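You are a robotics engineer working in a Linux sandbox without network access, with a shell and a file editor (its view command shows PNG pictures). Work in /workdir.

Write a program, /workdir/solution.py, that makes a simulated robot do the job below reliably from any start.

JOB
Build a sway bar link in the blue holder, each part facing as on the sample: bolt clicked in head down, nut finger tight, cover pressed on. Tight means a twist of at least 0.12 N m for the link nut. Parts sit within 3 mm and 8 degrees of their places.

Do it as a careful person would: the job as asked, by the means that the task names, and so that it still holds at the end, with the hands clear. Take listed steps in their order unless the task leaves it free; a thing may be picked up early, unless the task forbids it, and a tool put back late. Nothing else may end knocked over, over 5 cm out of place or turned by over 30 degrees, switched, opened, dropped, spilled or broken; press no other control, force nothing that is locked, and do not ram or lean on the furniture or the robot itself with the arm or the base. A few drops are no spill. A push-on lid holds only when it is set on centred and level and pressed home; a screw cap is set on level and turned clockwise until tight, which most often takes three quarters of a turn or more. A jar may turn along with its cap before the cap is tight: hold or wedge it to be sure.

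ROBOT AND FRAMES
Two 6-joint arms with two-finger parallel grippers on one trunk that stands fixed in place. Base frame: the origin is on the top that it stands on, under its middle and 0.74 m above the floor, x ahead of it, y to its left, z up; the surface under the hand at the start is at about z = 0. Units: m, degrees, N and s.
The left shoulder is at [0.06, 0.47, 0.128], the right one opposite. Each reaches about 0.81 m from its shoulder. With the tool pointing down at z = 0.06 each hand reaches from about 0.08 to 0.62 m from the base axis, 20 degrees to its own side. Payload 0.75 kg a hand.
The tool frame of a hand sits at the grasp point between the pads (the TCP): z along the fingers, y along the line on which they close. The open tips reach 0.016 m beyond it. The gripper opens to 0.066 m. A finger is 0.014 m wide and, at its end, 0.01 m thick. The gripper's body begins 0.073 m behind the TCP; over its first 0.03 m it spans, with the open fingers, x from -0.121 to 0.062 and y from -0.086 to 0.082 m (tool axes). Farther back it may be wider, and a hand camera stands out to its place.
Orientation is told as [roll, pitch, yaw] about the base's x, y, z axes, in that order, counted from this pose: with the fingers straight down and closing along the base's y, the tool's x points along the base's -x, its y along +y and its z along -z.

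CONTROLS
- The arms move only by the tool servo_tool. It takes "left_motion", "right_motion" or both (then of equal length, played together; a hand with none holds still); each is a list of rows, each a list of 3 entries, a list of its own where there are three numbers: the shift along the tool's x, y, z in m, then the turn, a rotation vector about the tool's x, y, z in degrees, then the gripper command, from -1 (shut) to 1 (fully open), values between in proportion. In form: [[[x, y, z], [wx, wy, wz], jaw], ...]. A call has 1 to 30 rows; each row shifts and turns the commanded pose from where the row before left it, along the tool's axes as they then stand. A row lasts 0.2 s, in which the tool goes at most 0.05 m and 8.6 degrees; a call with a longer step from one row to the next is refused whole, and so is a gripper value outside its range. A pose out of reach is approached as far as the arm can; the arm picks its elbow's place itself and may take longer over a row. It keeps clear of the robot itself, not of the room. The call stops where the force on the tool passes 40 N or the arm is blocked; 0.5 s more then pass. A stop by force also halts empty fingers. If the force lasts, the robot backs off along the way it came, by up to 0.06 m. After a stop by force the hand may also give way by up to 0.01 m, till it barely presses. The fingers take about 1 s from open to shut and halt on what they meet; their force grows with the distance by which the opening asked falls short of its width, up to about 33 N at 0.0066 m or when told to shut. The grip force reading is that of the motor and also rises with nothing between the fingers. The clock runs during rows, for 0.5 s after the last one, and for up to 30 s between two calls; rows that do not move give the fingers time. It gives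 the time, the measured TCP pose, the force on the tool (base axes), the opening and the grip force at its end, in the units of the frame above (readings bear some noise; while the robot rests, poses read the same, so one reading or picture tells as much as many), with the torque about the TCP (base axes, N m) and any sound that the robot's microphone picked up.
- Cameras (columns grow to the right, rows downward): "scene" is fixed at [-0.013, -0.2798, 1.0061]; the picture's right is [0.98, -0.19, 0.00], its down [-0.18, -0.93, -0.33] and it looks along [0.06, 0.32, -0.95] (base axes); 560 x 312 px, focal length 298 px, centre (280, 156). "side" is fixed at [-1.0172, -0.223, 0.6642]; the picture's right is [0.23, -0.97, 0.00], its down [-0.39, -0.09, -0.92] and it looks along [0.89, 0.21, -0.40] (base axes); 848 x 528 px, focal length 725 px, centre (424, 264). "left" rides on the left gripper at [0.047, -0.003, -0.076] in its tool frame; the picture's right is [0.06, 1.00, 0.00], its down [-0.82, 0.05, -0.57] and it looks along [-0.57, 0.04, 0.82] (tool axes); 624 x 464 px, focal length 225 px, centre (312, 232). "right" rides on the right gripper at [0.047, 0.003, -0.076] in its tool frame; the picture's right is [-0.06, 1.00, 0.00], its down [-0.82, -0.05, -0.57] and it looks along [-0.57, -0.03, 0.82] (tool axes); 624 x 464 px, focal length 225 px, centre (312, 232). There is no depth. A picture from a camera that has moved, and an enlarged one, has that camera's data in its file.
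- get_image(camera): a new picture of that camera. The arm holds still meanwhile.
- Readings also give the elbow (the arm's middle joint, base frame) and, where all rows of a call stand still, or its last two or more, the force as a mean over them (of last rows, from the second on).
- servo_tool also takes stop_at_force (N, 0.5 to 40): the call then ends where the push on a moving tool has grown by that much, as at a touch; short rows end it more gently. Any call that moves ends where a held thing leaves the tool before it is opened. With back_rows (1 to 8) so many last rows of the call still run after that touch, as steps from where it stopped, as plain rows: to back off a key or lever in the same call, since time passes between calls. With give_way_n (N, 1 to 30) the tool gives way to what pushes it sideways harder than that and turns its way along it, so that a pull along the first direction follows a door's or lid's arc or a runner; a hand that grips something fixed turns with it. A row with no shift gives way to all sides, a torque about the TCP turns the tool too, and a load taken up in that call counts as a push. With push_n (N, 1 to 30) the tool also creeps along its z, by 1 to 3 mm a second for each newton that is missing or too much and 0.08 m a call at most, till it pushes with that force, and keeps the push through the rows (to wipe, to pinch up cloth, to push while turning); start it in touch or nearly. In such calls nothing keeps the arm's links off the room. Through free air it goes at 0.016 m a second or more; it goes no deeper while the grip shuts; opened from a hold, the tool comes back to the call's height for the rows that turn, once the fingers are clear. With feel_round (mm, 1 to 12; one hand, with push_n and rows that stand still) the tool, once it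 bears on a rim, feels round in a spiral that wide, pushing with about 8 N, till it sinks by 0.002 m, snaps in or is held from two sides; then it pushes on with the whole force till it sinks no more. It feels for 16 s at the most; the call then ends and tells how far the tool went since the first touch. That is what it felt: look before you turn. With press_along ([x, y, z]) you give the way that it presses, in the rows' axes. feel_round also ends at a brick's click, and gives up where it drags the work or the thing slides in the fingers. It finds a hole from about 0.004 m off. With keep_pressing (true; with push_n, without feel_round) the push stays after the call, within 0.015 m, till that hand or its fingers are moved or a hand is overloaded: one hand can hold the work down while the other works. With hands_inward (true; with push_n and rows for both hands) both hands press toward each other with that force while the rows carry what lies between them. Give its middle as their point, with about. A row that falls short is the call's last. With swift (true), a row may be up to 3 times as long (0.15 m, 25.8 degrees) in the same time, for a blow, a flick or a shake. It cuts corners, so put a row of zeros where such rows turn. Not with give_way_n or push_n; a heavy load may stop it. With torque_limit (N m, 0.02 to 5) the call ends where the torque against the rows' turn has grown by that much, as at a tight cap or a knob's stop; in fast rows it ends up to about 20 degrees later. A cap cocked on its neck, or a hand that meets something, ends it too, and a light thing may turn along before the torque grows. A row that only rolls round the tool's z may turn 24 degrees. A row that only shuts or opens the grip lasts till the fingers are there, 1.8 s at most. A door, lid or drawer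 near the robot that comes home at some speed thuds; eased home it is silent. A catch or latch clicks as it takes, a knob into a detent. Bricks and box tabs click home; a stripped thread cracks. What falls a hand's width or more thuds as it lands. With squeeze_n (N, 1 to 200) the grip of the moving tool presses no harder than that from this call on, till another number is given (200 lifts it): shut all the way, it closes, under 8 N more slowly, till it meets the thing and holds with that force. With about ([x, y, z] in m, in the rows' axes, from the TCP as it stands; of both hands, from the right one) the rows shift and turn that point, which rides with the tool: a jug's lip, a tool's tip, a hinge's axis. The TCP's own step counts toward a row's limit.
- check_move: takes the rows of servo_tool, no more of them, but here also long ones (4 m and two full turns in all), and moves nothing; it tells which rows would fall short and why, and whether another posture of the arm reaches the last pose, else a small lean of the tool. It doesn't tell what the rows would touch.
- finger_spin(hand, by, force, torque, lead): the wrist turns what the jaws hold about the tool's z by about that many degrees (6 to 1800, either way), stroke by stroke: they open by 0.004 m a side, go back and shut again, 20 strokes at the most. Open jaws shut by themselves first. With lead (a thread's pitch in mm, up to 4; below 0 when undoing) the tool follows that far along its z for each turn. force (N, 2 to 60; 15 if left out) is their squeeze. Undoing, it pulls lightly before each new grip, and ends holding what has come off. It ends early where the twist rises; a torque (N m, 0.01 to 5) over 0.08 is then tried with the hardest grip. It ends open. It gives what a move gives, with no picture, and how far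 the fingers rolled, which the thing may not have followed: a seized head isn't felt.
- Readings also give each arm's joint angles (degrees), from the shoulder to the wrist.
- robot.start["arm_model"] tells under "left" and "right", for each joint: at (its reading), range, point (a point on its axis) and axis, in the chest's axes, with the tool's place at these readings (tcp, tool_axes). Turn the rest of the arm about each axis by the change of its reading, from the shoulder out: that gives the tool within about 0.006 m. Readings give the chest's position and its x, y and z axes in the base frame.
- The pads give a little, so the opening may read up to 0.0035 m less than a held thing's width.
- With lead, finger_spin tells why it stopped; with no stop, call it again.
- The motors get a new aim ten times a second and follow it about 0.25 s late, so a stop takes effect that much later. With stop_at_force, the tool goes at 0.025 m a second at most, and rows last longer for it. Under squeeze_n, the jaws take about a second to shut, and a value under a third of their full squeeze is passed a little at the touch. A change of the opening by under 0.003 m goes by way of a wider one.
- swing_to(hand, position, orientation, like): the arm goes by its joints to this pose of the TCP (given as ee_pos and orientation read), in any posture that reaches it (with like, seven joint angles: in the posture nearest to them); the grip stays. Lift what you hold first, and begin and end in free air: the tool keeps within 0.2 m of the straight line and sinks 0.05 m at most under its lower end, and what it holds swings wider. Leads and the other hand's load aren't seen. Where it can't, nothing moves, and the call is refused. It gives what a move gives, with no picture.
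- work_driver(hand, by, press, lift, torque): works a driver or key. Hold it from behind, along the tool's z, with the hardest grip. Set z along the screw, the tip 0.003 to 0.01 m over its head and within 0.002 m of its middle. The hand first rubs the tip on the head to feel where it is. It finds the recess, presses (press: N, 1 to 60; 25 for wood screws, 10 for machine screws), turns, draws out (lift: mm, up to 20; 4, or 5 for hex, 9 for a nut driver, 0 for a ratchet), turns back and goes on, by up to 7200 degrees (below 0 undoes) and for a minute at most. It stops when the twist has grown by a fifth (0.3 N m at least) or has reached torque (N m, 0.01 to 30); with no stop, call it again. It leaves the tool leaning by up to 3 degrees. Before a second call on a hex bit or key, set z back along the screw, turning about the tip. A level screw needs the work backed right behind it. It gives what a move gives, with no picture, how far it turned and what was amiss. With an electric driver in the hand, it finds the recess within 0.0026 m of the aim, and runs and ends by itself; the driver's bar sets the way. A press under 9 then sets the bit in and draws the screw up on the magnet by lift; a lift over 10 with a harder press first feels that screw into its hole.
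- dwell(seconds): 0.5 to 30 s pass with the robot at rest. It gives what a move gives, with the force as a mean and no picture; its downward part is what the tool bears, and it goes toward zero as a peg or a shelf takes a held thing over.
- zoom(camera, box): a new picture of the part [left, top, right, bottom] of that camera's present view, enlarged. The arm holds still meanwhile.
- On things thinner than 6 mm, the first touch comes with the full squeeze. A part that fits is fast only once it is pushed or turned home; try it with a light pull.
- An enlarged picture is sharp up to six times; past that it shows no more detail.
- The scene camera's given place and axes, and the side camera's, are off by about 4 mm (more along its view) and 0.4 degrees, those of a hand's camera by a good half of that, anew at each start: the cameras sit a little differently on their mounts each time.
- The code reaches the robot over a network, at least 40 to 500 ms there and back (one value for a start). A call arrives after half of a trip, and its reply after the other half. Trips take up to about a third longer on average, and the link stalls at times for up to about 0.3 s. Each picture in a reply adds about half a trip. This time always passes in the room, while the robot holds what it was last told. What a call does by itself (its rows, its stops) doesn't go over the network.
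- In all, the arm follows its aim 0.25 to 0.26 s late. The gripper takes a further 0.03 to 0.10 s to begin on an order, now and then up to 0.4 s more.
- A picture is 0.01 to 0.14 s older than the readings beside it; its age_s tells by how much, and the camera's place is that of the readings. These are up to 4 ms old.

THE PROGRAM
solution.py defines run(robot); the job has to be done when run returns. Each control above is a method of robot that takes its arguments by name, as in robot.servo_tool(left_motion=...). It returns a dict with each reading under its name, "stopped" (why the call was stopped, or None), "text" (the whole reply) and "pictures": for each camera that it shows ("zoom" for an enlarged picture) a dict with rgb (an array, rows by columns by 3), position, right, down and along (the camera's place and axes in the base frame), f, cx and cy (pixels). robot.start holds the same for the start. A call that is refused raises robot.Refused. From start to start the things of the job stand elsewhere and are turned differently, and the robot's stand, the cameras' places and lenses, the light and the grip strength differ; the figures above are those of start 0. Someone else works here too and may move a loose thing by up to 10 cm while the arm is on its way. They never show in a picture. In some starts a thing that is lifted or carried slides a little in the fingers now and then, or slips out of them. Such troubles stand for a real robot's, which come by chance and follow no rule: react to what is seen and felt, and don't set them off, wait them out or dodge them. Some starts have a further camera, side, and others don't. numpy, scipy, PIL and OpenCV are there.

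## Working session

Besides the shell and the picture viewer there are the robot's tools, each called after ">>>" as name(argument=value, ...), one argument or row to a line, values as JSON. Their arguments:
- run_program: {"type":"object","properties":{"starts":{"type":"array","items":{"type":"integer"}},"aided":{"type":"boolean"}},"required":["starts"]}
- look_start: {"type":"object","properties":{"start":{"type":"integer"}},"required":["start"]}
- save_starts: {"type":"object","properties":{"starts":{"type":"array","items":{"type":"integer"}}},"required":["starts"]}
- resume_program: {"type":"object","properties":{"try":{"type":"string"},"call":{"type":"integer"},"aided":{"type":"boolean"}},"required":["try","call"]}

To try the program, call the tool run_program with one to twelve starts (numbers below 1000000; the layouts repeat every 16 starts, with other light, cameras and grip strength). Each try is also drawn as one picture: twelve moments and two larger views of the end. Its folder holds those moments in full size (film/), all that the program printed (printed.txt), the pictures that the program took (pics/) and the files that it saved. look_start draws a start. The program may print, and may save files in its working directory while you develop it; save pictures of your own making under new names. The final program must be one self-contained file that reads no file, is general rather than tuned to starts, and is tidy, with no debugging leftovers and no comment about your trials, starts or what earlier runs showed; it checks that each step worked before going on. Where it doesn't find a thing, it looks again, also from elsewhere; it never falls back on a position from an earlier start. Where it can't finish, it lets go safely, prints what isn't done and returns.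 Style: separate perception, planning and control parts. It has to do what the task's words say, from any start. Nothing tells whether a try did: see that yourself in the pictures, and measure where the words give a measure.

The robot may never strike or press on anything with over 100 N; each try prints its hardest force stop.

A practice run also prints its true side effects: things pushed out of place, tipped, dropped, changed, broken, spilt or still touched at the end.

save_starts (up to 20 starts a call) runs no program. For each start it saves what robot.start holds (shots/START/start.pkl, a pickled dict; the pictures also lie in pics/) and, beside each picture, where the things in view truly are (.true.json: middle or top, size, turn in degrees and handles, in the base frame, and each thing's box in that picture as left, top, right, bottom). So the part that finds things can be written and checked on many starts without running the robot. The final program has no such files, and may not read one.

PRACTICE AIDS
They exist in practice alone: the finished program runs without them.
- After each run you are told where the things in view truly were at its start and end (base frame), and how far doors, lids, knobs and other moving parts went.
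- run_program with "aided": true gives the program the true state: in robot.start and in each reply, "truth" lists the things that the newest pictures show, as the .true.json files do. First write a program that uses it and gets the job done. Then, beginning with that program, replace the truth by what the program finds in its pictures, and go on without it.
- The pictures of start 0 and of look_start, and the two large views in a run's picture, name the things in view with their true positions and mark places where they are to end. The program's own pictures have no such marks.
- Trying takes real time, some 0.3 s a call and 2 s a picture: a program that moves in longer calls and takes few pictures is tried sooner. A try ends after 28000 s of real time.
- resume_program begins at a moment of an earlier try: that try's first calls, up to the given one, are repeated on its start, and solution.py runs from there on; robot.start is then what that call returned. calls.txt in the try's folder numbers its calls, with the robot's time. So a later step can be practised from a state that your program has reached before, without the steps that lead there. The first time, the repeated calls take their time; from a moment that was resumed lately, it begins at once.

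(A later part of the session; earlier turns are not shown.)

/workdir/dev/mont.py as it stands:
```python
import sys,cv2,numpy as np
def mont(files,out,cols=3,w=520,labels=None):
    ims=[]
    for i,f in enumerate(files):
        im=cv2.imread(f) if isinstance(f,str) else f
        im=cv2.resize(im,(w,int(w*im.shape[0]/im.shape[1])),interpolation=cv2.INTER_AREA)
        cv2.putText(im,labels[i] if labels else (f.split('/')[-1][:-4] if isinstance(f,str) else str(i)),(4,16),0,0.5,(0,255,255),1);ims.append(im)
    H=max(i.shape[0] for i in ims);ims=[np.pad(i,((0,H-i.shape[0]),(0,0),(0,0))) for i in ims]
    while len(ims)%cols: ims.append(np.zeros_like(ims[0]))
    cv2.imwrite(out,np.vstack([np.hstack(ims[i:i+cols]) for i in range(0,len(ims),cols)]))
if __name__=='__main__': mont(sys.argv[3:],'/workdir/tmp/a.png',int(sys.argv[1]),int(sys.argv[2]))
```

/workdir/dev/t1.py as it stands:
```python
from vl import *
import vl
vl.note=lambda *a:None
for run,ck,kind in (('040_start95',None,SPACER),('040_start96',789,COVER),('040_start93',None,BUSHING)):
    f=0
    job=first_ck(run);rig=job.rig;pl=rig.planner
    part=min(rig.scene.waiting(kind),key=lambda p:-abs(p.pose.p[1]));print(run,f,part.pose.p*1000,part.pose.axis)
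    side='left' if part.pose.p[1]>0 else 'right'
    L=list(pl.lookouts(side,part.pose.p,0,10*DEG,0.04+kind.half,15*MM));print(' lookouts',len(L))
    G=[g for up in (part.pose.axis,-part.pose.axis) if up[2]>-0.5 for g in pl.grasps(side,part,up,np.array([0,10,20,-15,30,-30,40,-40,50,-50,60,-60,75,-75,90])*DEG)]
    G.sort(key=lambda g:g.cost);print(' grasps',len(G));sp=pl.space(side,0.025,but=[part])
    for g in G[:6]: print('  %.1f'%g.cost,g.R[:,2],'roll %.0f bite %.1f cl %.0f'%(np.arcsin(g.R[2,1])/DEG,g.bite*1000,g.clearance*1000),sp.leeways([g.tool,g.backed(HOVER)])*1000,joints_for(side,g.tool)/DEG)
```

>>> run_program(
  starts=[256,257,258,260,261,262,263,264,266,268,270,271],
)

```text
start 256: the program ran to its end; ended at 1550 s after 1000 calls; force stops 1, the hardest at 40 N; side effects: none; picture: runs/066_start256/film.png
truly, at the start (base frame, m): dished washer middle [0.058, 0.124, 0.023], turned -73.0 degrees; red bushing middle [-0.071, 0.221, 0.014], turned -158.0 degrees; red bushing middle [0.008, -0.259, 0.029], turned -66.0 degrees; dished washer middle [0.153, -0.267, 0.018], turned -66.0 degrees; black spacer middle [0.097, -0.028, 0.036], turned 175.0 degrees; dished washer middle [0.068, -0.233, 0.023], turned -66.0 degrees; red bushing middle [0.056, -0.181, 0.01], turned 121.0 degrees; red bushing middle [0.12, 0.143, 0.029], turned -73.0 degrees; dished washer middle [-0.023, 0.167, 0.018], turned -73.0 degrees; long link bolt middle [0.101, 0.205, 0.091], turned -73.0 degrees; link nut middle [0.034, -0.319, 0.023], turned -66.0 degrees; yellow nut cover middle [0.074, -0.344, 0.018], turned -62.0 degrees; sample link middle [0.29, -0.14, 0.094], turned -90.0 degrees; washer fluid jug middle [0.49, -0.52, 0.135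], turned -82.0 degrees; sample sign middle [0.29, -0.265, 0.023], turned -90.0 degrees; grease tube middle [0.49, 0.31, 0.075], turned -96.0 degrees
truly, at the end (base frame, m): dished washer middle [0.07, -0.05, 0.032], turned -59.0 degrees; red bushing middle [0.07, -0.05, 0.141], turned -7.0 degrees; red bushing middle [0.07, -0.051, 0.161], turned -97.0 degrees; dished washer middle [0.07, -0.05, 0.17], turned -48.0 degrees; black spacer middle [0.07, -0.05, 0.101], turned -103.0 degrees; dished washer middle [0.07, -0.051, 0.132], turned -34.0 degrees; red bushing middle [0.07, -0.051, 0.041], turned 89.0 degrees; red bushing middle [0.069, -0.05, 0.062], turned -94.0 degrees; dished washer middle [0.07, -0.05, 0.07], turned -65.0 degrees; long link bolt middle [0.07, -0.05, 0.104], turned -90.0 degrees; link nut middle [0.07, -0.05, 0.178], turned -113.0 degrees; yellow nut cover middle [0.07, -0.05, 0.183], turned -104.0 degrees; washer fluid jug middle [0.49, -0.52, 0.135], turned -82.0 degrees; sample sign middle [0.29, -0.265, 0.023], turned -90.0 degrees; grease tube middle [0.49, 0.31, 0.075], turned -96.0 degrees; nut board middle [0.079, -0.26, 0.013], turned -68.0 degrees
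Trying again: the right arm was stopped: stopped in row 2 (right hand): the force on the tool passed its limit at 40 N (the readings are from after the stop); the commanded pose is now the measured one.
The link is built: bolt clicked in, nut tight, cover pressed on.

start 257: the program ran to its end; ended at 1155 s after 787 calls; force stops 0; side effects: none; picture: runs/066_start257/film.png
truly, at the start (base frame, m): dished washer middle [0.177, -0.175, 0.023], turned 97.0 degrees; red bushing middle [-0.013, -0.219, 0.01], turned -97.0 degrees; red bushing middle [0.151, 0.164, 0.029], turned 92.0 degrees; dished washer middle [0.018, 0.223, 0.018], turned 92.0 degrees; black spacer middle [0.151, -0.088, 0.028], turned 28.0 degrees; dished washer middle [0.086, 0.161, 0.023], turned 92.0 degrees; red bushing middle [0.008, 0.307, 0.01], turned 73.0 degrees; red bushing middle [0.112, -0.183, 0.029], turned 97.0 degrees; dished washer middle [0.249, -0.231, 0.018], turned 97.0 degrees; long link bolt middle [0.12, -0.248, 0.091], turned 97.0 degrees; link nut middle [0.148, 0.229, 0.023], turned 92.0 degrees; yellow nut cover middle [0.222, 0.051, 0.009], turned 139.0 degrees; bolt board middle [0.181, -0.21, 0.017], turned 97.0 degrees; nut board middle [0.084, 0.196, 0.013], turned 92.0 degrees; sample link middle [-0.09, 0.09, 0.094], turned 90.0 degrees
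truly, at the end (base frame, m): dished washer middle [0.13, 0.0, 0.132], turned 61.0 degrees; red bushing middle [0.131, 0.0, 0.141], turned 161.0 degrees; red bushing middle [0.13, 0.001, 0.062], turned 75.0 degrees; dished washer middle [0.131, 0.0, 0.07], turned 106.0 degrees; black spacer middle [0.131, 0.0, 0.101], turned 27.0 degrees; dished washer middle [0.13, -0.001, 0.032], turned 67.0 degrees; red bushing middle [0.13, 0.0, 0.041], turned -178.0 degrees; red bushing middle [0.13, 0.0, 0.161], turned -42.0 degrees; dished washer middle [0.13, -0.001, 0.17], turned -21.0 degrees; long link bolt middle [0.13, 0.0, 0.104], turned 90.0 degrees; link nut middle [0.13, 0.0, 0.178], turned 12.0 degrees; yellow nut cover middle [0.13, 0.0, 0.183], turned 143.0 degrees; bolt board middle [0.181, -0.21, 0.017], turned 97.0 degrees; nut board middle [0.084, 0.196, 0.013], turned 92.0 degrees
The link is built: bolt clicked in, nut tight, cover pressed on.

start 258: the program ran to its end; ended at 1467 s after 711 calls; force stops 0; side effects: none; picture: runs/066_start258/film.png
truly, at the start (base frame, m): dished washer middle [0.22, 0.199, 0.023], turned -91.0 degrees; red bushing middle [0.158, 0.321, 0.013], turned -36.0 degrees; red bushing middle [0.025, -0.16, 0.029], turned -89.0 degrees; dished washer middle [0.157, -0.222, 0.018], turned -89.0 degrees; black spacer middle [0.201, 0.361, 0.028], turned -152.0 degrees; dished washer middle [0.09, -0.158, 0.023], turned -89.0 degrees; red bushing middle [0.252, 0.042, 0.01], turned 127.0 degrees; red bushing middle [0.285, 0.198, 0.029], turned -91.0 degrees; dished washer middle [0.156, 0.266, 0.018], turned -91.0 degrees; long link bolt middle [0.286, 0.263, 0.091], turned -91.0 degrees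; link nut middle [0.027, -0.225, 0.023], turned -89.0 degrees; yellow nut cover middle [0.149, 0.029, 0.017], turned -130.0 degrees; sample link middle [0.34, -0.04, 0.094], turned -90.0 degrees; sample sign middle [0.34, -0.165, 0.023], turned -90.0 degrees; bolt board middle [0.221, 0.234, 0.017], turned -91.0 degrees; nut board middle [0.091, -0.193, 0.013], turned -89.0 degrees
truly, at the end (base frame, m): dished washer middle [0.12, 0.05, 0.032], turned -111.0 degrees; red bushing middle [0.12, 0.05, 0.041], turned 37.0 degrees; red bushing middle [0.121, 0.05, 0.161], turned -99.0 degrees; dished washer middle [0.12, 0.05, 0.17], turned -89.0 degrees; black spacer middle [0.121, 0.05, 0.101], turned 27.0 degrees; dished washer middle [0.12, 0.049, 0.132], turned -96.0 degrees; red bushing middle [0.121, 0.05, 0.141], turned -128.0 degrees; red bushing middle [0.119, 0.05, 0.062], turned -136.0 degrees; dished washer middle [0.12, 0.05, 0.07], turned -115.0 degrees; long link bolt middle [0.12, 0.05, 0.104], turned -150.0 degrees; link nut middle [0.12, 0.05, 0.178], turned 160.0 degrees; yellow nut cover middle [0.12, 0.05, 0.183], turned 122.0 degrees; washer fluid jug middle [0.54, -0.42, 0.135], turned -82.0 degrees; grease tube middle [0.54, 0.41, 0.075], turned -96.0 degrees; bolt board middle [0.221, 0.234, 0.017], turned -91.0 degrees; sample sign middle [0.34, -0.165, 0.023], turned -90.0 degrees
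The link is built: bolt clicked in, nut tight, cover pressed on.

start 260: the program ran to its end; ended at 1207 s after 776 calls; force stops 0; side effects: none; picture: runs/066_start260/film.png
truly, at the start (base frame, m): dished washer middle [0.18, -0.207, 0.023], turned 80.0 degrees; red bushing middle [-0.032, -0.18, 0.01], turned 134.0 degrees; red bushing middle [0.154, 0.136, 0.029], turned 95.0 degrees; dished washer middle [0.019, 0.19, 0.018], turned 95.0 degrees; black spacer middle [0.271, -0.338, 0.028], turned -67.0 degrees; dished washer middle [0.089, 0.13, 0.023], turned 95.0 degrees; red bushing middle [0.098, 0.289, 0.01], turned -42.0 degrees; red bushing middle [0.116, -0.196, 0.029], turned 80.0 degrees; dished washer middle [0.232, -0.283, 0.018], turned 80.0 degrees; long link bolt middle [0.104, -0.26, 0.091], turned 80.0 degrees; link nut middle [0.148, 0.2, 0.023], turned 95.0 degrees; yellow nut cover middle [0.104, -0.034, 0.017], turned 92.0 degrees; bolt board middle [0.174, -0.242, 0.017], turned 80.0 degrees; nut board middle [0.086, 0.165, 0.013], turned 95.0 degrees
truly, at the end (base frame, m): dished washer middle [0.13, 0.0, 0.132], turned 78.0 degrees; red bushing middle [0.13, 0.0, 0.041], turned 106.0 degrees; red bushing middle [0.13, 0.0, 0.062], turned 91.0 degrees; dished washer middle [0.13, 0.0, 0.07], turned 99.0 degrees; black spacer middle [0.13, 0.0, 0.101], turned -11.0 degrees; dished washer middle [0.13, 0.001, 0.033], turned 70.0 degrees; red bushing middle [0.131, 0.0, 0.141], turned -93.0 degrees; red bushing middle [0.13, 0.0, 0.162], turned 75.0 degrees; dished washer middle [0.13, 0.0, 0.17], turned 105.0 degrees; long link bolt middle [0.13, 0.0, 0.104], turned 91.0 degrees; link nut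 middle [0.13, 0.0, 0.178], turned 40.0 degrees; yellow nut cover middle [0.13, 0.0, 0.183], turned 112.0 degrees; bolt board middle [0.174, -0.242, 0.017], turned 80.0 degrees
The link is built: bolt clicked in, nut tight, cover pressed on.

start 261: the program ran to its end; ended at 1455 s after 814 calls; force stops 0; side effects: none; picture: runs/066_start261/film.png
truly, at the start (base frame, m): dished washer middle [0.157, 0.109, 0.023], turned -105.0 degrees; red bushing middle [0.14, 0.189, 0.023], turned -177.0 degrees; red bushing middle [0.082, -0.226, 0.029], turned -126.0 degrees; dished washer middle [0.149, -0.355, 0.018], turned -126.0 degrees; black spacer middle [0.2, -0.063, 0.008], turned 179.0 degrees; dished washer middle [0.135, -0.264, 0.023], turned -126.0 degrees; red bushing middle [0.211, -0.313, 0.019], turned -92.0 degrees; red bushing middle [0.219, 0.092, 0.029], turned -105.0 degrees; dished washer middle [0.111, 0.189, 0.018], turned -105.0 degrees; long link bolt middle [0.237, 0.154, 0.091], turned -105.0 degrees; link nut middle [0.044, -0.278, 0.023], turned -126.0 degrees; yellow nut cover middle [0.246, -0.066, 0.009], turned 59.0 degrees; grease tube middle [0.54, 0.31, 0.075], turned -96.0 degrees; sample sign middle [0.34, -0.265, 0.023], turned -90.0 degrees; sample link middle [0.34, -0.14, 0.094], turned -90.0 degrees; washer fluid jug middle [0.54, -0.52, 0.135], turned -82.0 degrees
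truly, at the end (base frame, m): dished washer middle [0.119, -0.05, 0.032], turned -107.0 degrees; red bushing middle [0.12, -0.05, 0.141], turned 121.0 degrees; red bushing middle [0.12, -0.05, 0.161], turned -140.0 degrees; dished washer middle [0.12, -0.05, 0.17], turned -129.0 degrees; black spacer middle [0.12, -0.05, 0.101], turned 163.0 degrees; dished washer middle [0.12, -0.05, 0.132], turned -134.0 degrees; red bushing middle [0.119, -0.05, 0.041], turned -18.0 degrees; red bushing middle [0.12, -0.05, 0.062], turned -102.0 degrees; dished washer middle [0.12, -0.05, 0.07], turned 164.0 degrees; long link bolt middle [0.12, -0.05, 0.104], turned -150.0 degrees; link nut middle [0.12, -0.05, 0.178], turned -175.0 degrees; yellow nut cover middle [0.12, -0.05, 0.183], turned 47.0 degrees; washer fluid jug middle [0.54, -0.52, 0.135], turned -82.0 degrees; sample sign middle [0.34, -0.265, 0.023], turned -90.0 degrees; nut board middle [0.114, -0.292, 0.013], turned -126.0 degrees; grease tube middle [0.54, 0.31, 0.075], turned -96.0 degrees
The link is built: bolt clicked in, nut tight, cover pressed on.

start 262: the program ran to its end; ended at 1287 s after 908 calls; force stops 0; side effects: none; picture: runs/066_start262/film.png
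truly, at the start (base frame, m): dished washer middle [0.152, 0.252, 0.023], turned -72.0 degrees; red bushing middle [0.092, 0.324, 0.019], turned 157.0 degrees; red bushing middle [0.1, -0.074, 0.029], turned -95.0 degrees; dished washer middle [0.223, -0.151, 0.018], turned -95.0 degrees; black spacer middle [0.133, 0.02, 0.036], turned -49.0 degrees; dished washer middle [0.164, -0.08, 0.023], turned -95.0 degrees; red bushing middle [0.039, -0.249, 0.01], turned -164.0 degrees; red bushing middle [0.214, 0.271, 0.029], turned -72.0 degrees; dished washer middle [0.071, 0.294, 0.018], turned -72.0 degrees; long link bolt middle [0.194, 0.333, 0.091], turned -72.0 degrees; link nut middle [0.094, -0.139, 0.023], turned -95.0 degrees; yellow nut cover middle [-0.022, -0.108, 0.009], turned -88.0 degrees; sample link middle [0.34, -0.04, 0.094], turned -90.0 degrees; sample sign middle [0.34, -0.165, 0.023], turned -90.0 degrees; nut board middle [0.161, -0.115, 0.013], turned -95.0 degrees; bolt board middle [0.142, 0.285, 0.017], turned -72.0 degrees
truly, at the end (base frame, m): dished washer middle [0.12, 0.05, 0.032], turned -113.0 degrees; red bushing middle [0.12, 0.049, 0.141], turned 174.0 degrees; red bushing middle [0.119, 0.05, 0.161], turned 59.0 degrees; dished washer middle [0.12, 0.051, 0.17], turned 56.0 degrees; black spacer middle [0.12, 0.05, 0.101], turned -78.0 degrees; dished washer middle [0.119, 0.05, 0.132], turned 168.0 degrees; red bushing middle [0.12, 0.05, 0.041], turned 155.0 degrees; red bushing middle [0.12, 0.05, 0.062], turned -107.0 degrees; dished washer middle [0.12, 0.051, 0.07], turned 150.0 degrees; long link bolt middle [0.12, 0.05, 0.104], turned -90.0 degrees; link nut middle [0.12, 0.05, 0.178], turned -131.0 degrees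; yellow nut cover middle [0.12, 0.05, 0.183], turned -140.0 degrees; washer fluid jug middle [0.54, -0.42, 0.135], turned -82.0 degrees; bolt board middle [0.142, 0.285, 0.017], turned -72.0 degrees; grease tube middle [0.54, 0.41, 0.075], turned -96.0 degrees; sample sign middle [0.34, -0.165, 0.023], turned -90.0 degrees
The link is built: bolt clicked in, nut tight, cover pressed on.

start 263: the program ran to its end; ended at 1098 s after 831 calls; force stops 0; side effects: none; picture: runs/066_start263/film.png
truly, at the start (base frame, m): dished washer middle [0.192, 0.128, 0.023], turned -70.0 degrees; red bushing middle [0.087, 0.22, 0.013], turned -145.0 degrees; red bushing middle [0.046, -0.245, 0.029], turned -108.0 degrees; dished washer middle [0.15, -0.346, 0.018], turned -108.0 degrees; black spacer middle [0.215, -0.086, 0.028], turned 139.0 degrees; dished washer middle [0.108, -0.265, 0.023], turned -108.0 degrees; red bushing middle [0.091, -0.087, 0.018], turned 58.0 degrees; red bushing middle [0.253, 0.15, 0.029], turned -70.0 degrees; dished washer middle [0.108, 0.167, 0.018], turned -70.0 degrees; long link bolt middle [0.231, 0.211, 0.091], turned -70.0 degrees; link nut middle [0.026, -0.307, 0.023], turned -108.0 degrees; yellow nut cover middle [0.115, -0.155, 0.009], turned 145.0 degrees; sample link middle [0.29, -0.14, 0.094], turned -90.0 degrees; sample sign middle [0.29, -0.265, 0.023], turned -90.0 degrees; bolt board middle [0.18, 0.161, 0.017], turned -70.0 degrees; grease tube middle [0.49, 0.31, 0.075], turned -96.0 degrees
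truly, at the end (base frame, m): dished washer middle [0.069, -0.05, 0.132], turned -114.0 degrees; red bushing middle [0.07, -0.05, 0.141], turned -21.0 degrees; red bushing middle [0.07, -0.05, 0.062], turned -112.0 degrees; dished washer middle [0.07, -0.05, 0.07], turned -71.0 degrees; black spacer middle [0.07, -0.051, 0.101], turned -149.0 degrees; dished washer middle [0.07, -0.05, 0.032], turned -122.0 degrees; red bushing middle [0.07, -0.05, 0.041], turned -137.0 degrees; red bushing middle [0.07, -0.051, 0.161], turned -102.0 degrees; dished washer middle [0.069, -0.05, 0.17], turned -87.0 degrees; long link bolt middle [0.07, -0.05, 0.104], turned -90.0 degrees; link nut middle [0.07, -0.05, 0.178], turned -162.0 degrees; yellow nut cover middle [0.07, -0.05, 0.183], turned 162.0 degrees; washer fluid jug middle [0.49, -0.52, 0.135], turned -82.0 degrees; sample sign middle [0.29, -0.265, 0.023], turned -90.0 degrees; nut board middle [0.097, -0.298, 0.013], turned -108.0 degrees; sample link middle [0.29, -0.14, 0.094], turned -90.0 degrees
The link is built: bolt clicked in, nut tight, cover pressed on.

start 264: the program ran to its end; ended at 1062 s after 691 calls; force stops 0; side effects: none; picture: runs/066_start264/film.png
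truly, at the start (base frame, m): dished washer middle [0.047, 0.209, 0.023], turned -96.0 degrees; red bushing middle [0.216, -0.016, 0.01], turned 173.0 degrees; red bushing middle [0.047, -0.157, 0.029], turned -81.0 degrees; dished washer middle [0.185, -0.201, 0.018], turned -81.0 degrees; black spacer middle [0.282, 0.077, 0.028], turned 33.0 degrees; dished washer middle [0.111, -0.147, 0.023], turned -81.0 degrees; red bushing middle [0.159, 0.124, 0.01], turned 114.0 degrees; red bushing middle [0.112, 0.202, 0.029], turned -96.0 degrees; dished washer middle [-0.011, 0.28, 0.018], turned -96.0 degrees; long link bolt middle [0.119, 0.266, 0.091], turned -96.0 degrees; link nut middle [0.057, -0.221, 0.023], turned -81.0 degrees; yellow nut cover middle [0.289, -0.134, 0.009], turned 140.0 degrees; washer fluid jug middle [0.54, -0.42, 0.135], turned -82.0 degrees; sample sign middle [0.34, -0.165, 0.023], turned -90.0 degrees; grease tube middle [0.54, 0.41, 0.075], turned -96.0 degrees; bolt board middle [0.051, 0.243, 0.017], turned -96.0 degrees
truly, at the end (base frame, m): dished washer middle [0.12, 0.05, 0.032], turned -111.0 degrees; red bushing middle [0.12, 0.05, 0.141], turned 170.0 degrees; red bushing middle [0.12, 0.051, 0.161], turned -99.0 degrees; dished washer middle [0.12, 0.051, 0.17], turned -77.0 degrees; black spacer middle [0.12, 0.05, 0.101], turned -23.0 degrees; dished washer middle [0.12, 0.05, 0.132], turned -106.0 degrees; red bushing middle [0.12, 0.05, 0.041], turned 93.0 degrees; red bushing middle [0.12, 0.05, 0.062], turned -87.0 degrees; dished washer middle [0.12, 0.05, 0.07], turned -81.0 degrees; long link bolt middle [0.12, 0.05, 0.104], turned -89.0 degrees; link nut middle [0.12, 0.05, 0.178], turned -109.0 degrees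; yellow nut cover middle [0.12, 0.05, 0.183], turned -142.0 degrees; washer fluid jug middle [0.54, -0.42, 0.135], turned -82.0 degrees; grease tube middle [0.54, 0.41, 0.075], turned -96.0 degrees; sample sign middle [0.34, -0.165, 0.023], turned -90.0 degrees; bolt board middle [0.051, 0.243, 0.017], turned -96.0 degrees
The link is built: bolt clicked in, nut tight, cover pressed on.

start 266: the program ran to its end; ended at 1005 s after 777 calls; force stops 0; side effects: none; picture: runs/066_start266/film.png
truly, at the start (base frame, m): dished washer middle [0.205, 0.226, 0.023], turned -114.0 degrees; red bushing middle [0.325, 0.345, 0.01], turned 83.0 degrees; red bushing middle [0.105, -0.14, 0.029], turned -95.0 degrees; dished washer middle [0.23, -0.216, 0.018], turned -95.0 degrees; black spacer middle [0.194, 0.039, 0.028], turned 16.0 degrees; dished washer middle [0.17, -0.146, 0.023], turned -95.0 degrees; red bushing middle [0.137, 0.027, 0.018], turned 167.0 degrees; red bushing middle [0.264, 0.199, 0.029], turned -114.0 degrees; dished washer middle [0.172, 0.311, 0.018], turned -114.0 degrees; long link bolt middle [0.291, 0.259, 0.091], turned -114.0 degrees; link nut middle [0.1, -0.205, 0.023], turned -95.0 degrees; yellow nut cover middle [0.211, -0.012, 0.009], turned -140.0 degrees; sample link middle [0.34, -0.04, 0.094], turned -90.0 degrees; sample sign middle [0.34, -0.165, 0.023], turned -90.0 degrees; nut board middle [0.167, -0.181, 0.013], turned -95.0 degrees; bolt board middle [0.219, 0.258, 0.017], turned -114.0 degrees
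truly, at the end (base frame, m): dished washer middle [0.12, 0.05, 0.032], turned -140.0 degrees; red bushing middle [0.12, 0.05, 0.141], turned -124.0 degrees; red bushing middle [0.12, 0.051, 0.161], turned -90.0 degrees; dished washer middle [0.23, -0.216, 0.018], turned -82.0 degrees; black spacer middle [0.12, 0.05, 0.101], turned 62.0 degrees; dished washer middle [0.12, 0.05, 0.132], turned -45.0 degrees; red bushing middle [0.12, 0.05, 0.041], turned 175.0 degrees; red bushing middle [0.121, 0.05, 0.061], turned -134.0 degrees; dished washer middle [0.12, 0.05, 0.07], turned -110.0 degrees; long link bolt middle [0.12, 0.05, 0.104], turned -149.0 degrees; link nut middle [0.101, -0.206, 0.023], turned -95.0 degrees; yellow nut cover middle [0.211, -0.012, 0.009], turned -140.0 degrees; washer fluid jug middle [0.54, -0.42, 0.135], turned -82.0 degrees; bolt board middle [0.219, 0.258, 0.017], turned -114.0 degrees; grease tube middle [0.54, 0.41, 0.075], turned -96.0 degrees; sample sign middle [0.34, -0.165, 0.023], turned -90.0 degrees
Trying again: a washer is not where it was seen.
Trying again: a washer is not where it was seen.
Trying again: no washer is found.
Trying again: no washer is found.
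Trying again: no washer is found.
Trying again: no washer is found.
Trying again: no washer is found.
Trying again: no washer is found.
Trying again: no washer is found.
Stopped, because no washer is found. Not done: washer, nut, cover

start 268: the program ran to its end; ended at 1137 s after 709 calls; force stops 0; side effects: none; picture: runs/066_start268/film.png
truly, at the start (base frame, m): dished washer middle [0.073, 0.175, 0.023], turned -70.0 degrees; red bushing middle [0.258, 0.123, 0.01], turned -98.0 degrees; red bushing middle [0.077, -0.154, 0.029], turned -76.0 degrees; dished washer middle [0.219, -0.187, 0.018], turned -76.0 degrees; black spacer middle [0.056, 0.061, 0.008], turned 74.0 degrees; dished washer middle [0.14, -0.139, 0.023], turned -76.0 degrees; red bushing middle [0.189, -0.185, 0.023], turned -99.0 degrees; red bushing middle [0.135, 0.197, 0.029], turned -70.0 degrees; dished washer middle [-0.01, 0.215, 0.018], turned -70.0 degrees; long link bolt middle [0.113, 0.258, 0.091], turned -70.0 degrees; link nut middle [0.093, -0.218, 0.023], turned -76.0 degrees; yellow nut cover middle [0.329, 0.107, 0.009], turned 10.0 degrees; sample link middle [0.34, -0.04, 0.094], turned -90.0 degrees; sample sign middle [0.34, -0.165, 0.023], turned -90.0 degrees; grease tube middle [0.54, 0.41, 0.075], turned -96.0 degrees; nut board middle [0.149, -0.173, 0.013], turned -76.0 degrees
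truly, at the end (base frame, m): dished washer middle [0.12, 0.05, 0.132], turned -84.0 degrees; red bushing middle [0.12, 0.05, 0.141], turned -129.0 degrees; red bushing middle [0.12, 0.05, 0.062], turned -82.0 degrees; dished washer middle [0.12, 0.049, 0.07], turned -72.0 degrees; black spacer middle [0.119, 0.05, 0.101], turned -93.0 degrees; dished washer middle [0.12, 0.05, 0.032], turned -41.0 degrees; red bushing middle [0.12, 0.05, 0.041], turned 168.0 degrees; red bushing middle [0.12, 0.05, 0.161], turned -86.0 degrees; dished washer middle [0.12, 0.05, 0.17], turned -53.0 degrees; long link bolt middle [0.12, 0.05, 0.104], turned -90.0 degrees; link nut middle [0.12, 0.05, 0.178], turned -103.0 degrees; yellow nut cover middle [0.12, 0.05, 0.183], turned -15.0 degrees; washer fluid jug middle [0.54, -0.42, 0.135], turned -82.0 degrees; grease tube middle [0.54, 0.41, 0.075], turned -96.0 degrees; sample sign middle [0.34, -0.165, 0.023], turned -90.0 degrees; nut board middle [0.149, -0.173, 0.013], turned -76.0 degrees
The link is built: bolt clicked in, nut tight, cover pressed on.

start 270: the program ran to its end; ended at 1335 s after 887 calls; force stops 0; side effects: none; picture: runs/066_start270/film.png
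truly, at the start (base frame, m): dished washer middle [0.266, 0.187, 0.023], turned -51.0 degrees; red bushing middle [0.072, 0.319, 0.01], turned 166.0 degrees; red bushing middle [0.018, -0.165, 0.029], turned -101.0 degrees; dished washer middle [0.132, -0.255, 0.018], turned -101.0 degrees; black spacer middle [0.14, -0.015, 0.036], turned 151.0 degrees; dished washer middle [0.081, -0.178, 0.023], turned -101.0 degrees; red bushing middle [0.114, -0.071, 0.01], turned -174.0 degrees; red bushing middle [0.317, 0.227, 0.029], turned -51.0 degrees; dished washer middle [0.175, 0.197, 0.018], turned -51.0 degrees; long link bolt middle [0.277, 0.278, 0.091], turned -51.0 degrees; link nut middle [0.005, -0.229, 0.023], turned -101.0 degrees; yellow nut cover middle [0.222, -0.174, 0.009], turned 76.0 degrees; sample link middle [0.34, -0.09, 0.094], turned -90.0 degrees; sample sign middle [0.34, -0.215, 0.023], turned -90.0 degrees; bolt board middle [0.245, 0.214, 0.017], turned -51.0 degrees; nut board middle [0.074, -0.212, 0.013], turned -101.0 degrees
truly, at the end (base frame, m): dished washer middle [0.12, 0.0, 0.132], turned -107.0 degrees; red bushing middle [0.12, -0.001, 0.141], turned 112.0 degrees; red bushing middle [0.121, 0.0, 0.062], turned -126.0 degrees; dished washer middle [0.12, -0.001, 0.07], turned -96.0 degrees; black spacer middle [0.12, 0.0, 0.101], turned 149.0 degrees; dished washer middle [0.121, 0.0, 0.032], turned -128.0 degrees; red bushing middle [0.12, 0.0, 0.041], turned 175.0 degrees; red bushing middle [0.12, 0.0, 0.161], turned -93.0 degrees; dished washer middle [0.12, 0.0, 0.17], turned -68.0 degrees; long link bolt middle [0.12, 0.0, 0.104], turned -90.0 degrees; link nut middle [0.12, 0.0, 0.178], turned 177.0 degrees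; yellow nut cover middle [0.12, 0.0, 0.183], turned 97.0 degrees; washer fluid jug middle [0.54, -0.47, 0.135], turned -82.0 degrees; grease tube middle [0.54, 0.36, 0.075], turned -96.0 degrees; sample sign middle [0.34, -0.215, 0.023], turned -90.0 degrees; bolt board middle [0.245, 0.214, 0.017], turned -51.0 degrees
Trying again: a bushing is not where it was seen.
The link is built: bolt clicked in, nut tight, cover pressed on.

start 271: the program ran to its end; ended at 1340 s after 817 calls; force stops 0; side effects: none; picture: runs/066_start271/film.png
truly, at the start (base frame, m): dished washer middle [0.183, 0.255, 0.023], turned -94.0 degrees; red bushing middle [0.0, 0.246, 0.01], turned 46.0 degrees; red bushing middle [-0.019, -0.099, 0.029], turned -91.0 degrees; dished washer middle [0.11, -0.165, 0.018], turned -91.0 degrees; black spacer middle [0.05, 0.343, 0.008], turned 85.0 degrees; dished washer middle [0.046, -0.099, 0.023], turned -91.0 degrees; red bushing middle [0.264, -0.066, 0.01], turned -160.0 degrees; red bushing middle [0.248, 0.25, 0.029], turned -94.0 degrees; dished washer middle [0.124, 0.325, 0.018], turned -94.0 degrees; long link bolt middle [0.253, 0.315, 0.091], turned -94.0 degrees; link nut middle [-0.02, -0.164, 0.023], turned -91.0 degrees; yellow nut cover middle [-0.02, -0.27, 0.009], turned 90.0 degrees; sample link middle [0.34, -0.04, 0.094], turned -90.0 degrees; grease tube middle [0.54, 0.41, 0.075], turned -96.0 degrees; sample sign middle [0.34, -0.165, 0.023], turned -90.0 degrees; nut board middle [0.046, -0.134, 0.013], turned -91.0 degrees
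truly, at the end (base frame, m): dished washer middle [0.12, 0.05, 0.132], turned -114.0 degrees; red bushing middle [0.12, 0.05, 0.041], turned 61.0 degrees; red bushing middle [0.12, 0.051, 0.062], turned -55.0 degrees; dished washer middle [0.12, 0.051, 0.07], turned -92.0 degrees; black spacer middle [0.12, 0.05, 0.101], turned 5.0 degrees; dished washer middle [0.12, 0.05, 0.033], turned -71.0 degrees; red bushing middle [0.12, 0.051, 0.141], turned 150.0 degrees; red bushing middle [0.12, 0.05, 0.162], turned -128.0 degrees; dished washer middle [0.12, 0.051, 0.17], turned -106.0 degrees; long link bolt middle [0.12, 0.05, 0.104], turned -150.0 degrees; link nut middle [0.12, 0.05, 0.178], turned -163.0 degrees; yellow nut cover middle [0.12, 0.05, 0.183], turned 58.0 degrees; washer fluid jug middle [0.54, -0.42, 0.135], turned -82.0 degrees; bolt board middle [0.185, 0.291, 0.017], turned -94.0 degrees; grease tube middle [0.54, 0.41, 0.075], turned -96.0 degrees; sample sign middle [0.34, -0.165, 0.023], turned -90.0 degrees
The link is built: bolt clicked in, nut tight, cover pressed on.
```

```bash
cd /workdir; ls runs/066_start266 | head; cat runs/066_start266/printed.txt | head -50; ls runs/066_start266/pics | wc -l; wc -l runs/066_start266/calls.txt; cat tmp/mont.py; cat tmp/t1.py
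```

```text
calls.txt
film
film.png
pics
printed.txt
solution.py
Trying again: a washer is not where it was seen.
Trying again: a washer is not where it was seen.
Trying again: no washer is found.
Trying again: no washer is found.
Trying again: no washer is found.
Trying again: no washer is found.
Trying again: no washer is found.
Trying again: no washer is found.
Trying again: no washer is found.
Stopped, because no washer is found. Not done: washer, nut, cover
772
777 runs/066_start266/calls.txt
import sys,cv2,numpy as np
d=sys.argv[1];ids=sys.argv[3].split(',');w=int(sys.argv[4]) if len(sys.argv)>4 else 312
ims=[]
for i in ids:
    im=cv2.imread(f'/workdir/runs/{d}/pics/{int(i):03d}_zoom.png');im=cv2.resize(im,(w,int(w*464/624)),interpolation=cv2.INTER_AREA)
    cv2.putText(im,i,(3,16),0,0.6,(255,0,255),2);ims.append(im)
n=1560//w
while len(ims)%n: ims.append(ims[0]*0)
cv2.imwrite(sys.argv[2],np.vstack([np.hstack(ims[k:k+n]) for k in range(0,len(ims),n)]))
import sys,json;sys.path.insert(0,'/workdir')
from solution import *
np.set_printoptions(precision=1,suppress=True)
def load(d,i):
    j=json.load(open(f'/workdir/runs/{d}/pics/{i:03d}_zoom.json'));j['rgb']=cv2.imread(f'/workdir/runs/{d}/pics/{i:03d}_zoom.png')[:,:,::-1]
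    return View(j)
out=[]
for d,i in (('063_start246',882),('063_start246',888),('063_start246',924),('062_start224',794),('062_start224',799)):
    v=load(d,i)
    p=v.at_height(v.size/2,NUT_HEIGHT);pose=Pose(None,p)
    prior = spread((3 * MM, 3 * MM, 1.5 * MM), 1.5 * DEG, 20 * DEG)
    hid=[hidden_by(BOLT.shape,Pose(None,flat(p)+0.104*UP))]
    print(d,i,p*1000)
    fits=[]
    for a in (0,20,-20,10,-10,30):
        f=locate(v,NUT.shape,pose*Pose(rot_z(a*DEG)),prior,7*MM,hid);fits.append(f)
        print('  ',a,round(f.score,2),f.count,f.pose.minus(pose)*np.repeat([1000,1/DEG],3))
    f=best_of(fits);im=v.rgb[:,:,::-1].copy()
    for u in visible_edges(v,NUT.shape,f.pose,hid)[1]: cv2.circle(im,(int(u[0]),int(u[1])),1,(0,255,0),-1)
    out.append(im)
cv2.imwrite('tmp/o.png',np.vstack([np.hstack(out[:3]),np.hstack(out[3:]+[out[0]*0])]))
for d,i,true in (('063_start246',882,5.9),('063_start246',924,6.2),('062_start224',794,4.5)):
    v=load(d,i);p=v.at_height(v.size/2,NUT_HEIGHT);hid=[hidden_by(BOLT.shape,Pose(None,flat(p)+0.104*UP))]
    for dz in (0,3*MM,-3*MM):
        pose=Pose(None,p+dz*unit(p-v.pose.p))
        print(d,i,dz,[ (o,round(locate(v,NUT.shape,pose*Pose(rot_z((true+o)*DEG)),prior,7*MM,hid).score,2)) for o in (-12,-10,-8,-6,-4,0,4,6,8,10,12)])
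```

```bash
cd /workdir; cat src/i_scene.py
```

```text
# ======================================================================
# Perception: what is known of the things on the table
# ======================================================================

FLOORS = {"table", *FIXTURES}


class Part:
    def __init__(self, kind, pose, doubt, peg=None):
        self.kind, self.pose, self.doubt, self.peg = kind, pose, doubt, peg
        self.examined, self.unseen = peg is not None, False

    @property
    def balls(self):
        return part_balls(self.kind, self.pose)

    def blocks(self):
        if self.kind is BOLT:
            return [Block(self.pose, (5 * MM, BOLT.half), self.doubt, "bolt"),
                    Block(self.pose * Pose(None, (0, 0, 3.2 * MM - BOLT.half)), (9.3 * MM, 3.2 * MM), self.doubt, "head")]
        return [Block(self.pose, (self.kind.radius, self.kind.half), self.doubt, self.kind.name)]


class Scene:
    """The fixtures, the parts that wait, the parts that are mounted, and whatever else is in the way."""

    def __init__(self, calibration):
        self.calibration = calibration
        self.fixtures, self.emptied = set(), set()
        self.sample, self.clutter = None, []
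        self.table = np.zeros(PLAN.shape[:2], bool)
        self.parts, self.stack, self.mirages = [], [], []

    def fixture(self, name):
        return self.calibration.landmark(name)

    def stocked(self, name):
        """The shape of a fixture with the rings that are still on its pegs."""
        rings = [Placed(kind.shape, place) for k, (kind, place) in enumerate(PEGGED[name])
                 if kind is not BOLT and (name, k) not in self.emptied]
        return Shape(FIXTURES[name].solids + rings, FIXTURES[name].pockets)

    def waiting(self, kind):
        return [part for part in self.parts if part.kind is kind]

    def surplus(self, kind):
        """How many more parts of a kind are believed in than there are."""
        return len(self.waiting(kind)) + sum(part.kind is kind and not part.unseen for part in self.stack) - kind.count

    def lacks(self, kind):
        return self.surplus(kind) < 0

    def missing(self):
        return [kind for kind in KINDS if self.lacks(kind)]

    def is_doubtful(self, part):
        return not part.examined and self.surplus(part.kind) > 0

    def floor(self, point):
        """The height of the table or plate under a point."""
        for name in self.fixtures:
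            if (np.abs(self.fixture(name).inv(point)[:2]) < FIXTURES[name].high[:2]).all():
                return 8 * MM if name == "holder" else 9 * MM
        return 0.0

    def on_table(self, point, margin=0.0):
        cell = np.round((point[:2] - PLAN[0, 0]) / CELL).astype(int)
        low, high = cell - int(margin / CELL), cell + int(margin / CELL) + 1
        return (low >= 0).all() and (high <= self.table.shape).all() and self.table[low[0]:high[0], low[1]:high[1]].all()

    def fixed_blocks(self):
        blocks = ROBOT_BLOCKS + OUTSKIRTS + [Block(pose, half, 2 * MM, "clutter") for pose, half in self.clutter]
        if self.sample is not None:
            blocks += [Block(self.sample, (0.039, 0.039, 0.02), 3 * MM, "sample"),
                       column(self.sample.p, 0.018, 0, 0.19, 6 * MM, "sample")]
        for name in self.fixtures:
            pose, half = self.fixture(name), FIXTURES[name].high[:2]
            blocks.append(Block(pose, np.r_[half, self.floor(pose.p)], 0, name))
            blocks += [column(pose(np.array([x, y, 0]) * MM), r * MM, 0, top * MM, 0, "peg") for x, y, r, top in STUDS[name]]
        return blocks

    def blocks(self, but=()):
        return [TABLE] + self.fixed_blocks() + [b for part in self.parts + self.stack if part not in but for b in part.blocks()]

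    def screens(self, part):
        """The tall blocks near a part that may hide it."""
        return [block for block in self.blocks([part]) if block.name not in (*FLOORS, "peg")
                and norm(flat(block.pose.p - part.pose.p)) < 0.15]

    def hiders(self, point, but=()):
        return [hidden_by(part.kind.shape, part.pose) for part in self.stack + self.parts
                if part not in but and norm(flat(part.pose.p - point)) < 0.12]

    def failed_looks(self, part):
        """The ways from which such a part was not found at this place."""
        return [eye - place for kind, place, eye in self.mirages if kind is part.kind and norm(place - part.pose.p) < 0.015]

    def masks(self, view):
        """The view's colours, with the robot's own fixed parts blanked out."""
        view.blind |= silhouette(view, POLE, Pose())
        for shoulder in SHOULDER.values():
            view.blind |= silhouette(view, ARM_FOOT, Pose(None, flat(shoulder)))
        return colour_masks(view)

    def note_fixtures(self, view):
        masks = self.masks(view)
        fits = find_boards(view, masks) if not self.fixtures >= {"bolt board", "nut board"} else {}
        if "holder" not in self.fixtures:
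            fits["holder"] = find_holder(view, masks)
        for name, fit in fits.items():
            if fit and fit.score > 0.33 and name not in self.fixtures:
                self.calibration.place_landmark(name, fit.pose)
                if self.calibration.learn(view, fit, name):
                    self.fixtures.add(name)

    def follow_boards(self, view):
        """Find the boards again if they have been moved."""
        masks = self.masks(view)
        for name in self.fixtures - {"holder"}:
            shape, pose = self.stocked(name), self.fixture(name)
            score = fit_edges(view, shape, pose, spread(1.5 * MM, 0.3 * DEG), (2.5, 1.5, 1.2)).score
            if score < 0.4:
                slabs = [slab * Pose(rot_z(turn)) for slab in find_slabs(view, masks) for turn in (0, np.pi)]
                fits = [fit_flat(view, shape, slab) for slab in slabs if norm(slab.p - pose.p) < 0.13]
                fit = best_of(fits) if fits else Fit(view, pose)
                note('board', name, score, fit.score, fit.pose.p - pose.p)
                if fit.score > max(0.45, score + 0.15):
                    self.calibration.place_landmark(name, fit.pose)
                    self.calibration.learn(view, fit, name)

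    def note_surroundings(self, view):
        masks = self.masks(view)
        seen = cv2.findNonZero((self.table | find_table(view, masks)).astype(np.uint8))
        if seen is not None:
            self.table = cv2.fillConvexPoly(np.zeros(self.table.shape, np.uint8), cv2.convexHull(seen), 1) > 0
        sample = find_sample(view, masks, [self.fixture(name) for name in self.fixtures - {"holder"}])
        if sample is not None and (self.sample is None or view.source == "scene"):
            self.sample = sample
        for pose, half in find_clutter(view, masks, self.table):
            known = [box for box in self.clutter if norm(box[0].p - pose.p) < 0.03]
            if self.floor(pose.p) == 0 and all(norm(half) > 0.9 * norm(box[1]) for box in known):
                self.clutter = [box for box in self.clutter if not any(box is k for k in known)] + [(pose, half)]

    def expect_pegged_parts(self):
        """Put the parts that are still on their pegs where their boards are now believed to be."""
        self.parts = [part for part in self.parts if part.peg is None]
        for name in self.fixtures:
            for k, (kind, place) in enumerate(PEGGED[name]):
                if (name, k) not in self.emptied:
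                    self.parts.append(Part(kind, self.fixture(name) * place, 1.5 * MM, (name, k)))

    def note_layout(self, view):
        self.note_fixtures(view)
        self.note_surroundings(view)
        self.expect_pegged_parts()

    def unknown(self):
        """The names of the things that have not been found."""
        return ([name for name in FIXTURES if name not in self.fixtures] + ["sample"] * (self.sample is None)
                + [kind.name for kind in self.missing()])

    def forget(self, part):
        self.parts.remove(part)
        self.emptied.add(part.peg)

    def note_parts(self, view, kinds=KINDS, lenient=False):
        """Bring the list of waiting parts up to date with a view; faint ones count only when being lenient."""
        masks = self.masks(view)
        background = masks["table"] | masks["wood"] | masks["blue"]
        taken = np.zeros_like(view.blind) if self.sample is None else silhouette(view, SAMPLE_BULK, self.sample)
        if "holder" in self.fixtures:
            taken |= silhouette(view, HOLDER_STUDS, self.fixture("holder"))
        for part in self.stack:
            taken |= silhouette(view, part.kind.shape, part.pose)
        taken = cv2.dilate(taken.astype(np.uint8), disc(3)) > 0
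        for kind in kinds:
            plain = kind in (BUSHING, COVER, SPACER)
            for part in self.waiting(kind) if plain else []:
                outline = silhouette(view, kind.shape, part.pose)
                if outline.any() and view.shows(part.pose.p, 8) and background[outline].mean() > 0.8:
                    self.forget(part)
            if plain or self.lacks(kind):
                self.note_kind(view, masks[kind.colour] & ~taken, kind, lenient)

    def likely_poses(self, view, kind, pixel, way):
        pegs = [self.fixture(name) * place for name in self.fixtures for own, place in PEGGED[name] if own is kind]
        pegs = [pose for pose in pegs if norm(view.at_height(pixel, pose.p[2]) - pose.p) < 5 * MM]
        return pegs + resting_poses(view, kind, pixel, self.floor, way)

    def study(self, view, part):
        """Fit a part in a close view, whichever way it lies."""
        kind, expected = part.kind, view.pixels(part.pose.p)
        hiders = self.hiders(part.pose.p, [part])
        found = blobs(view, colour_masks(view)[kind.colour], kind)
        pixel, way = min(found, key=lambda blob: norm(blob[0] - expected), default=(expected, None))
        poses = self.likely_poses(view, kind, pixel, way) + slide_to_edges(view, kind.shape, part.pose, 8 * MM, hiders)
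        return best_fit(view, kind, poses, hiders, height=6 * MM)

    def guesses(self, view, mask, kind):
        """Rough poses for each spot of a view that may be a part, with a test of how well a fitted pose matches it."""
        def match(pose):
            return colour_match(view, mask, kind.shape, pose)
        for pixel, way in blobs(view, mask, kind):
            poses = self.likely_poses(view, kind, pixel, way)
            if max(map(match, poses[:2])) > 0.25:
                yield poses, match
        for pixel, contrast in dark_bores(view) if kind is SPACER else []:
            top = view.at_height(pixel, 2 * kind.half + self.floor(view.at_height(pixel, 2 * kind.half + 4 * MM)))
            yield [Pose(None, top - kind.half * UP)], lambda pose, contrast=contrast: 0.4 + contrast

    def explains(self, view, kind, point):
        """Whether a known part lies on the line of sight to a point."""
        return any(norm(np.cross(part.pose.p - point, unit(point - view.pose.p))) < (5 if part.kind is kind else 10) * MM
                   for part in self.parts if part.kind is kind or not self.is_doubtful(part))

    def note_kind(self, view, mask, kind, lenient):
        solid, found = [block for block in self.fixed_blocks() if block.name not in FIXTURES], []
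        for poses, match in self.guesses(view, mask, kind):
            if self.on_table(poses[0].p) and not self.explains(view, kind, poses[0].p):
                fit = best_fit(view, kind, poses, height=2 * MM)
                note('   seen', kind.name, fit.pose.p * 1000, fit.pose.axis, round(fit.score, 2), round(match(fit.pose), 2))
                free = min(block.distance(fit.pose(np.outer([-0.7, 0, 0.7], kind.half * UP))).min() for block in solid) > 0
                merit, doubts = fit.score + match(fit.pose), len(self.failed_looks(Part(kind, fit.pose, 0.0)))
                extra = 0 if lenient else max(0.25 * min(doubts, 2), 0.3 * (kind in (BUSHING, COVER)))
                if free and fit.score > 0.25 and match(fit.pose) > 0.4 and merit > 0.85 + extra:
                    found.append((merit - 0.4 * doubts, fit.pose))
        for _, pose in sorted(found, key=lambda x: -x[0])[:kind.count]:
            near = [part for part in self.parts if norm(part.pose.p - pose.p) < 0.8 * kind.width]
            if not any(part.kind is kind and norm(part.pose.p - pose.p) < 4 * MM for part in near):
                for part in near:
                    if part.kind is kind or self.lacks(kind) and self.is_doubtful(part):
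                        self.forget(part)
                if kind is not SPACER or self.lacks(kind):
                    self.parts.append(Part(kind, pose, 3 * MM))
```

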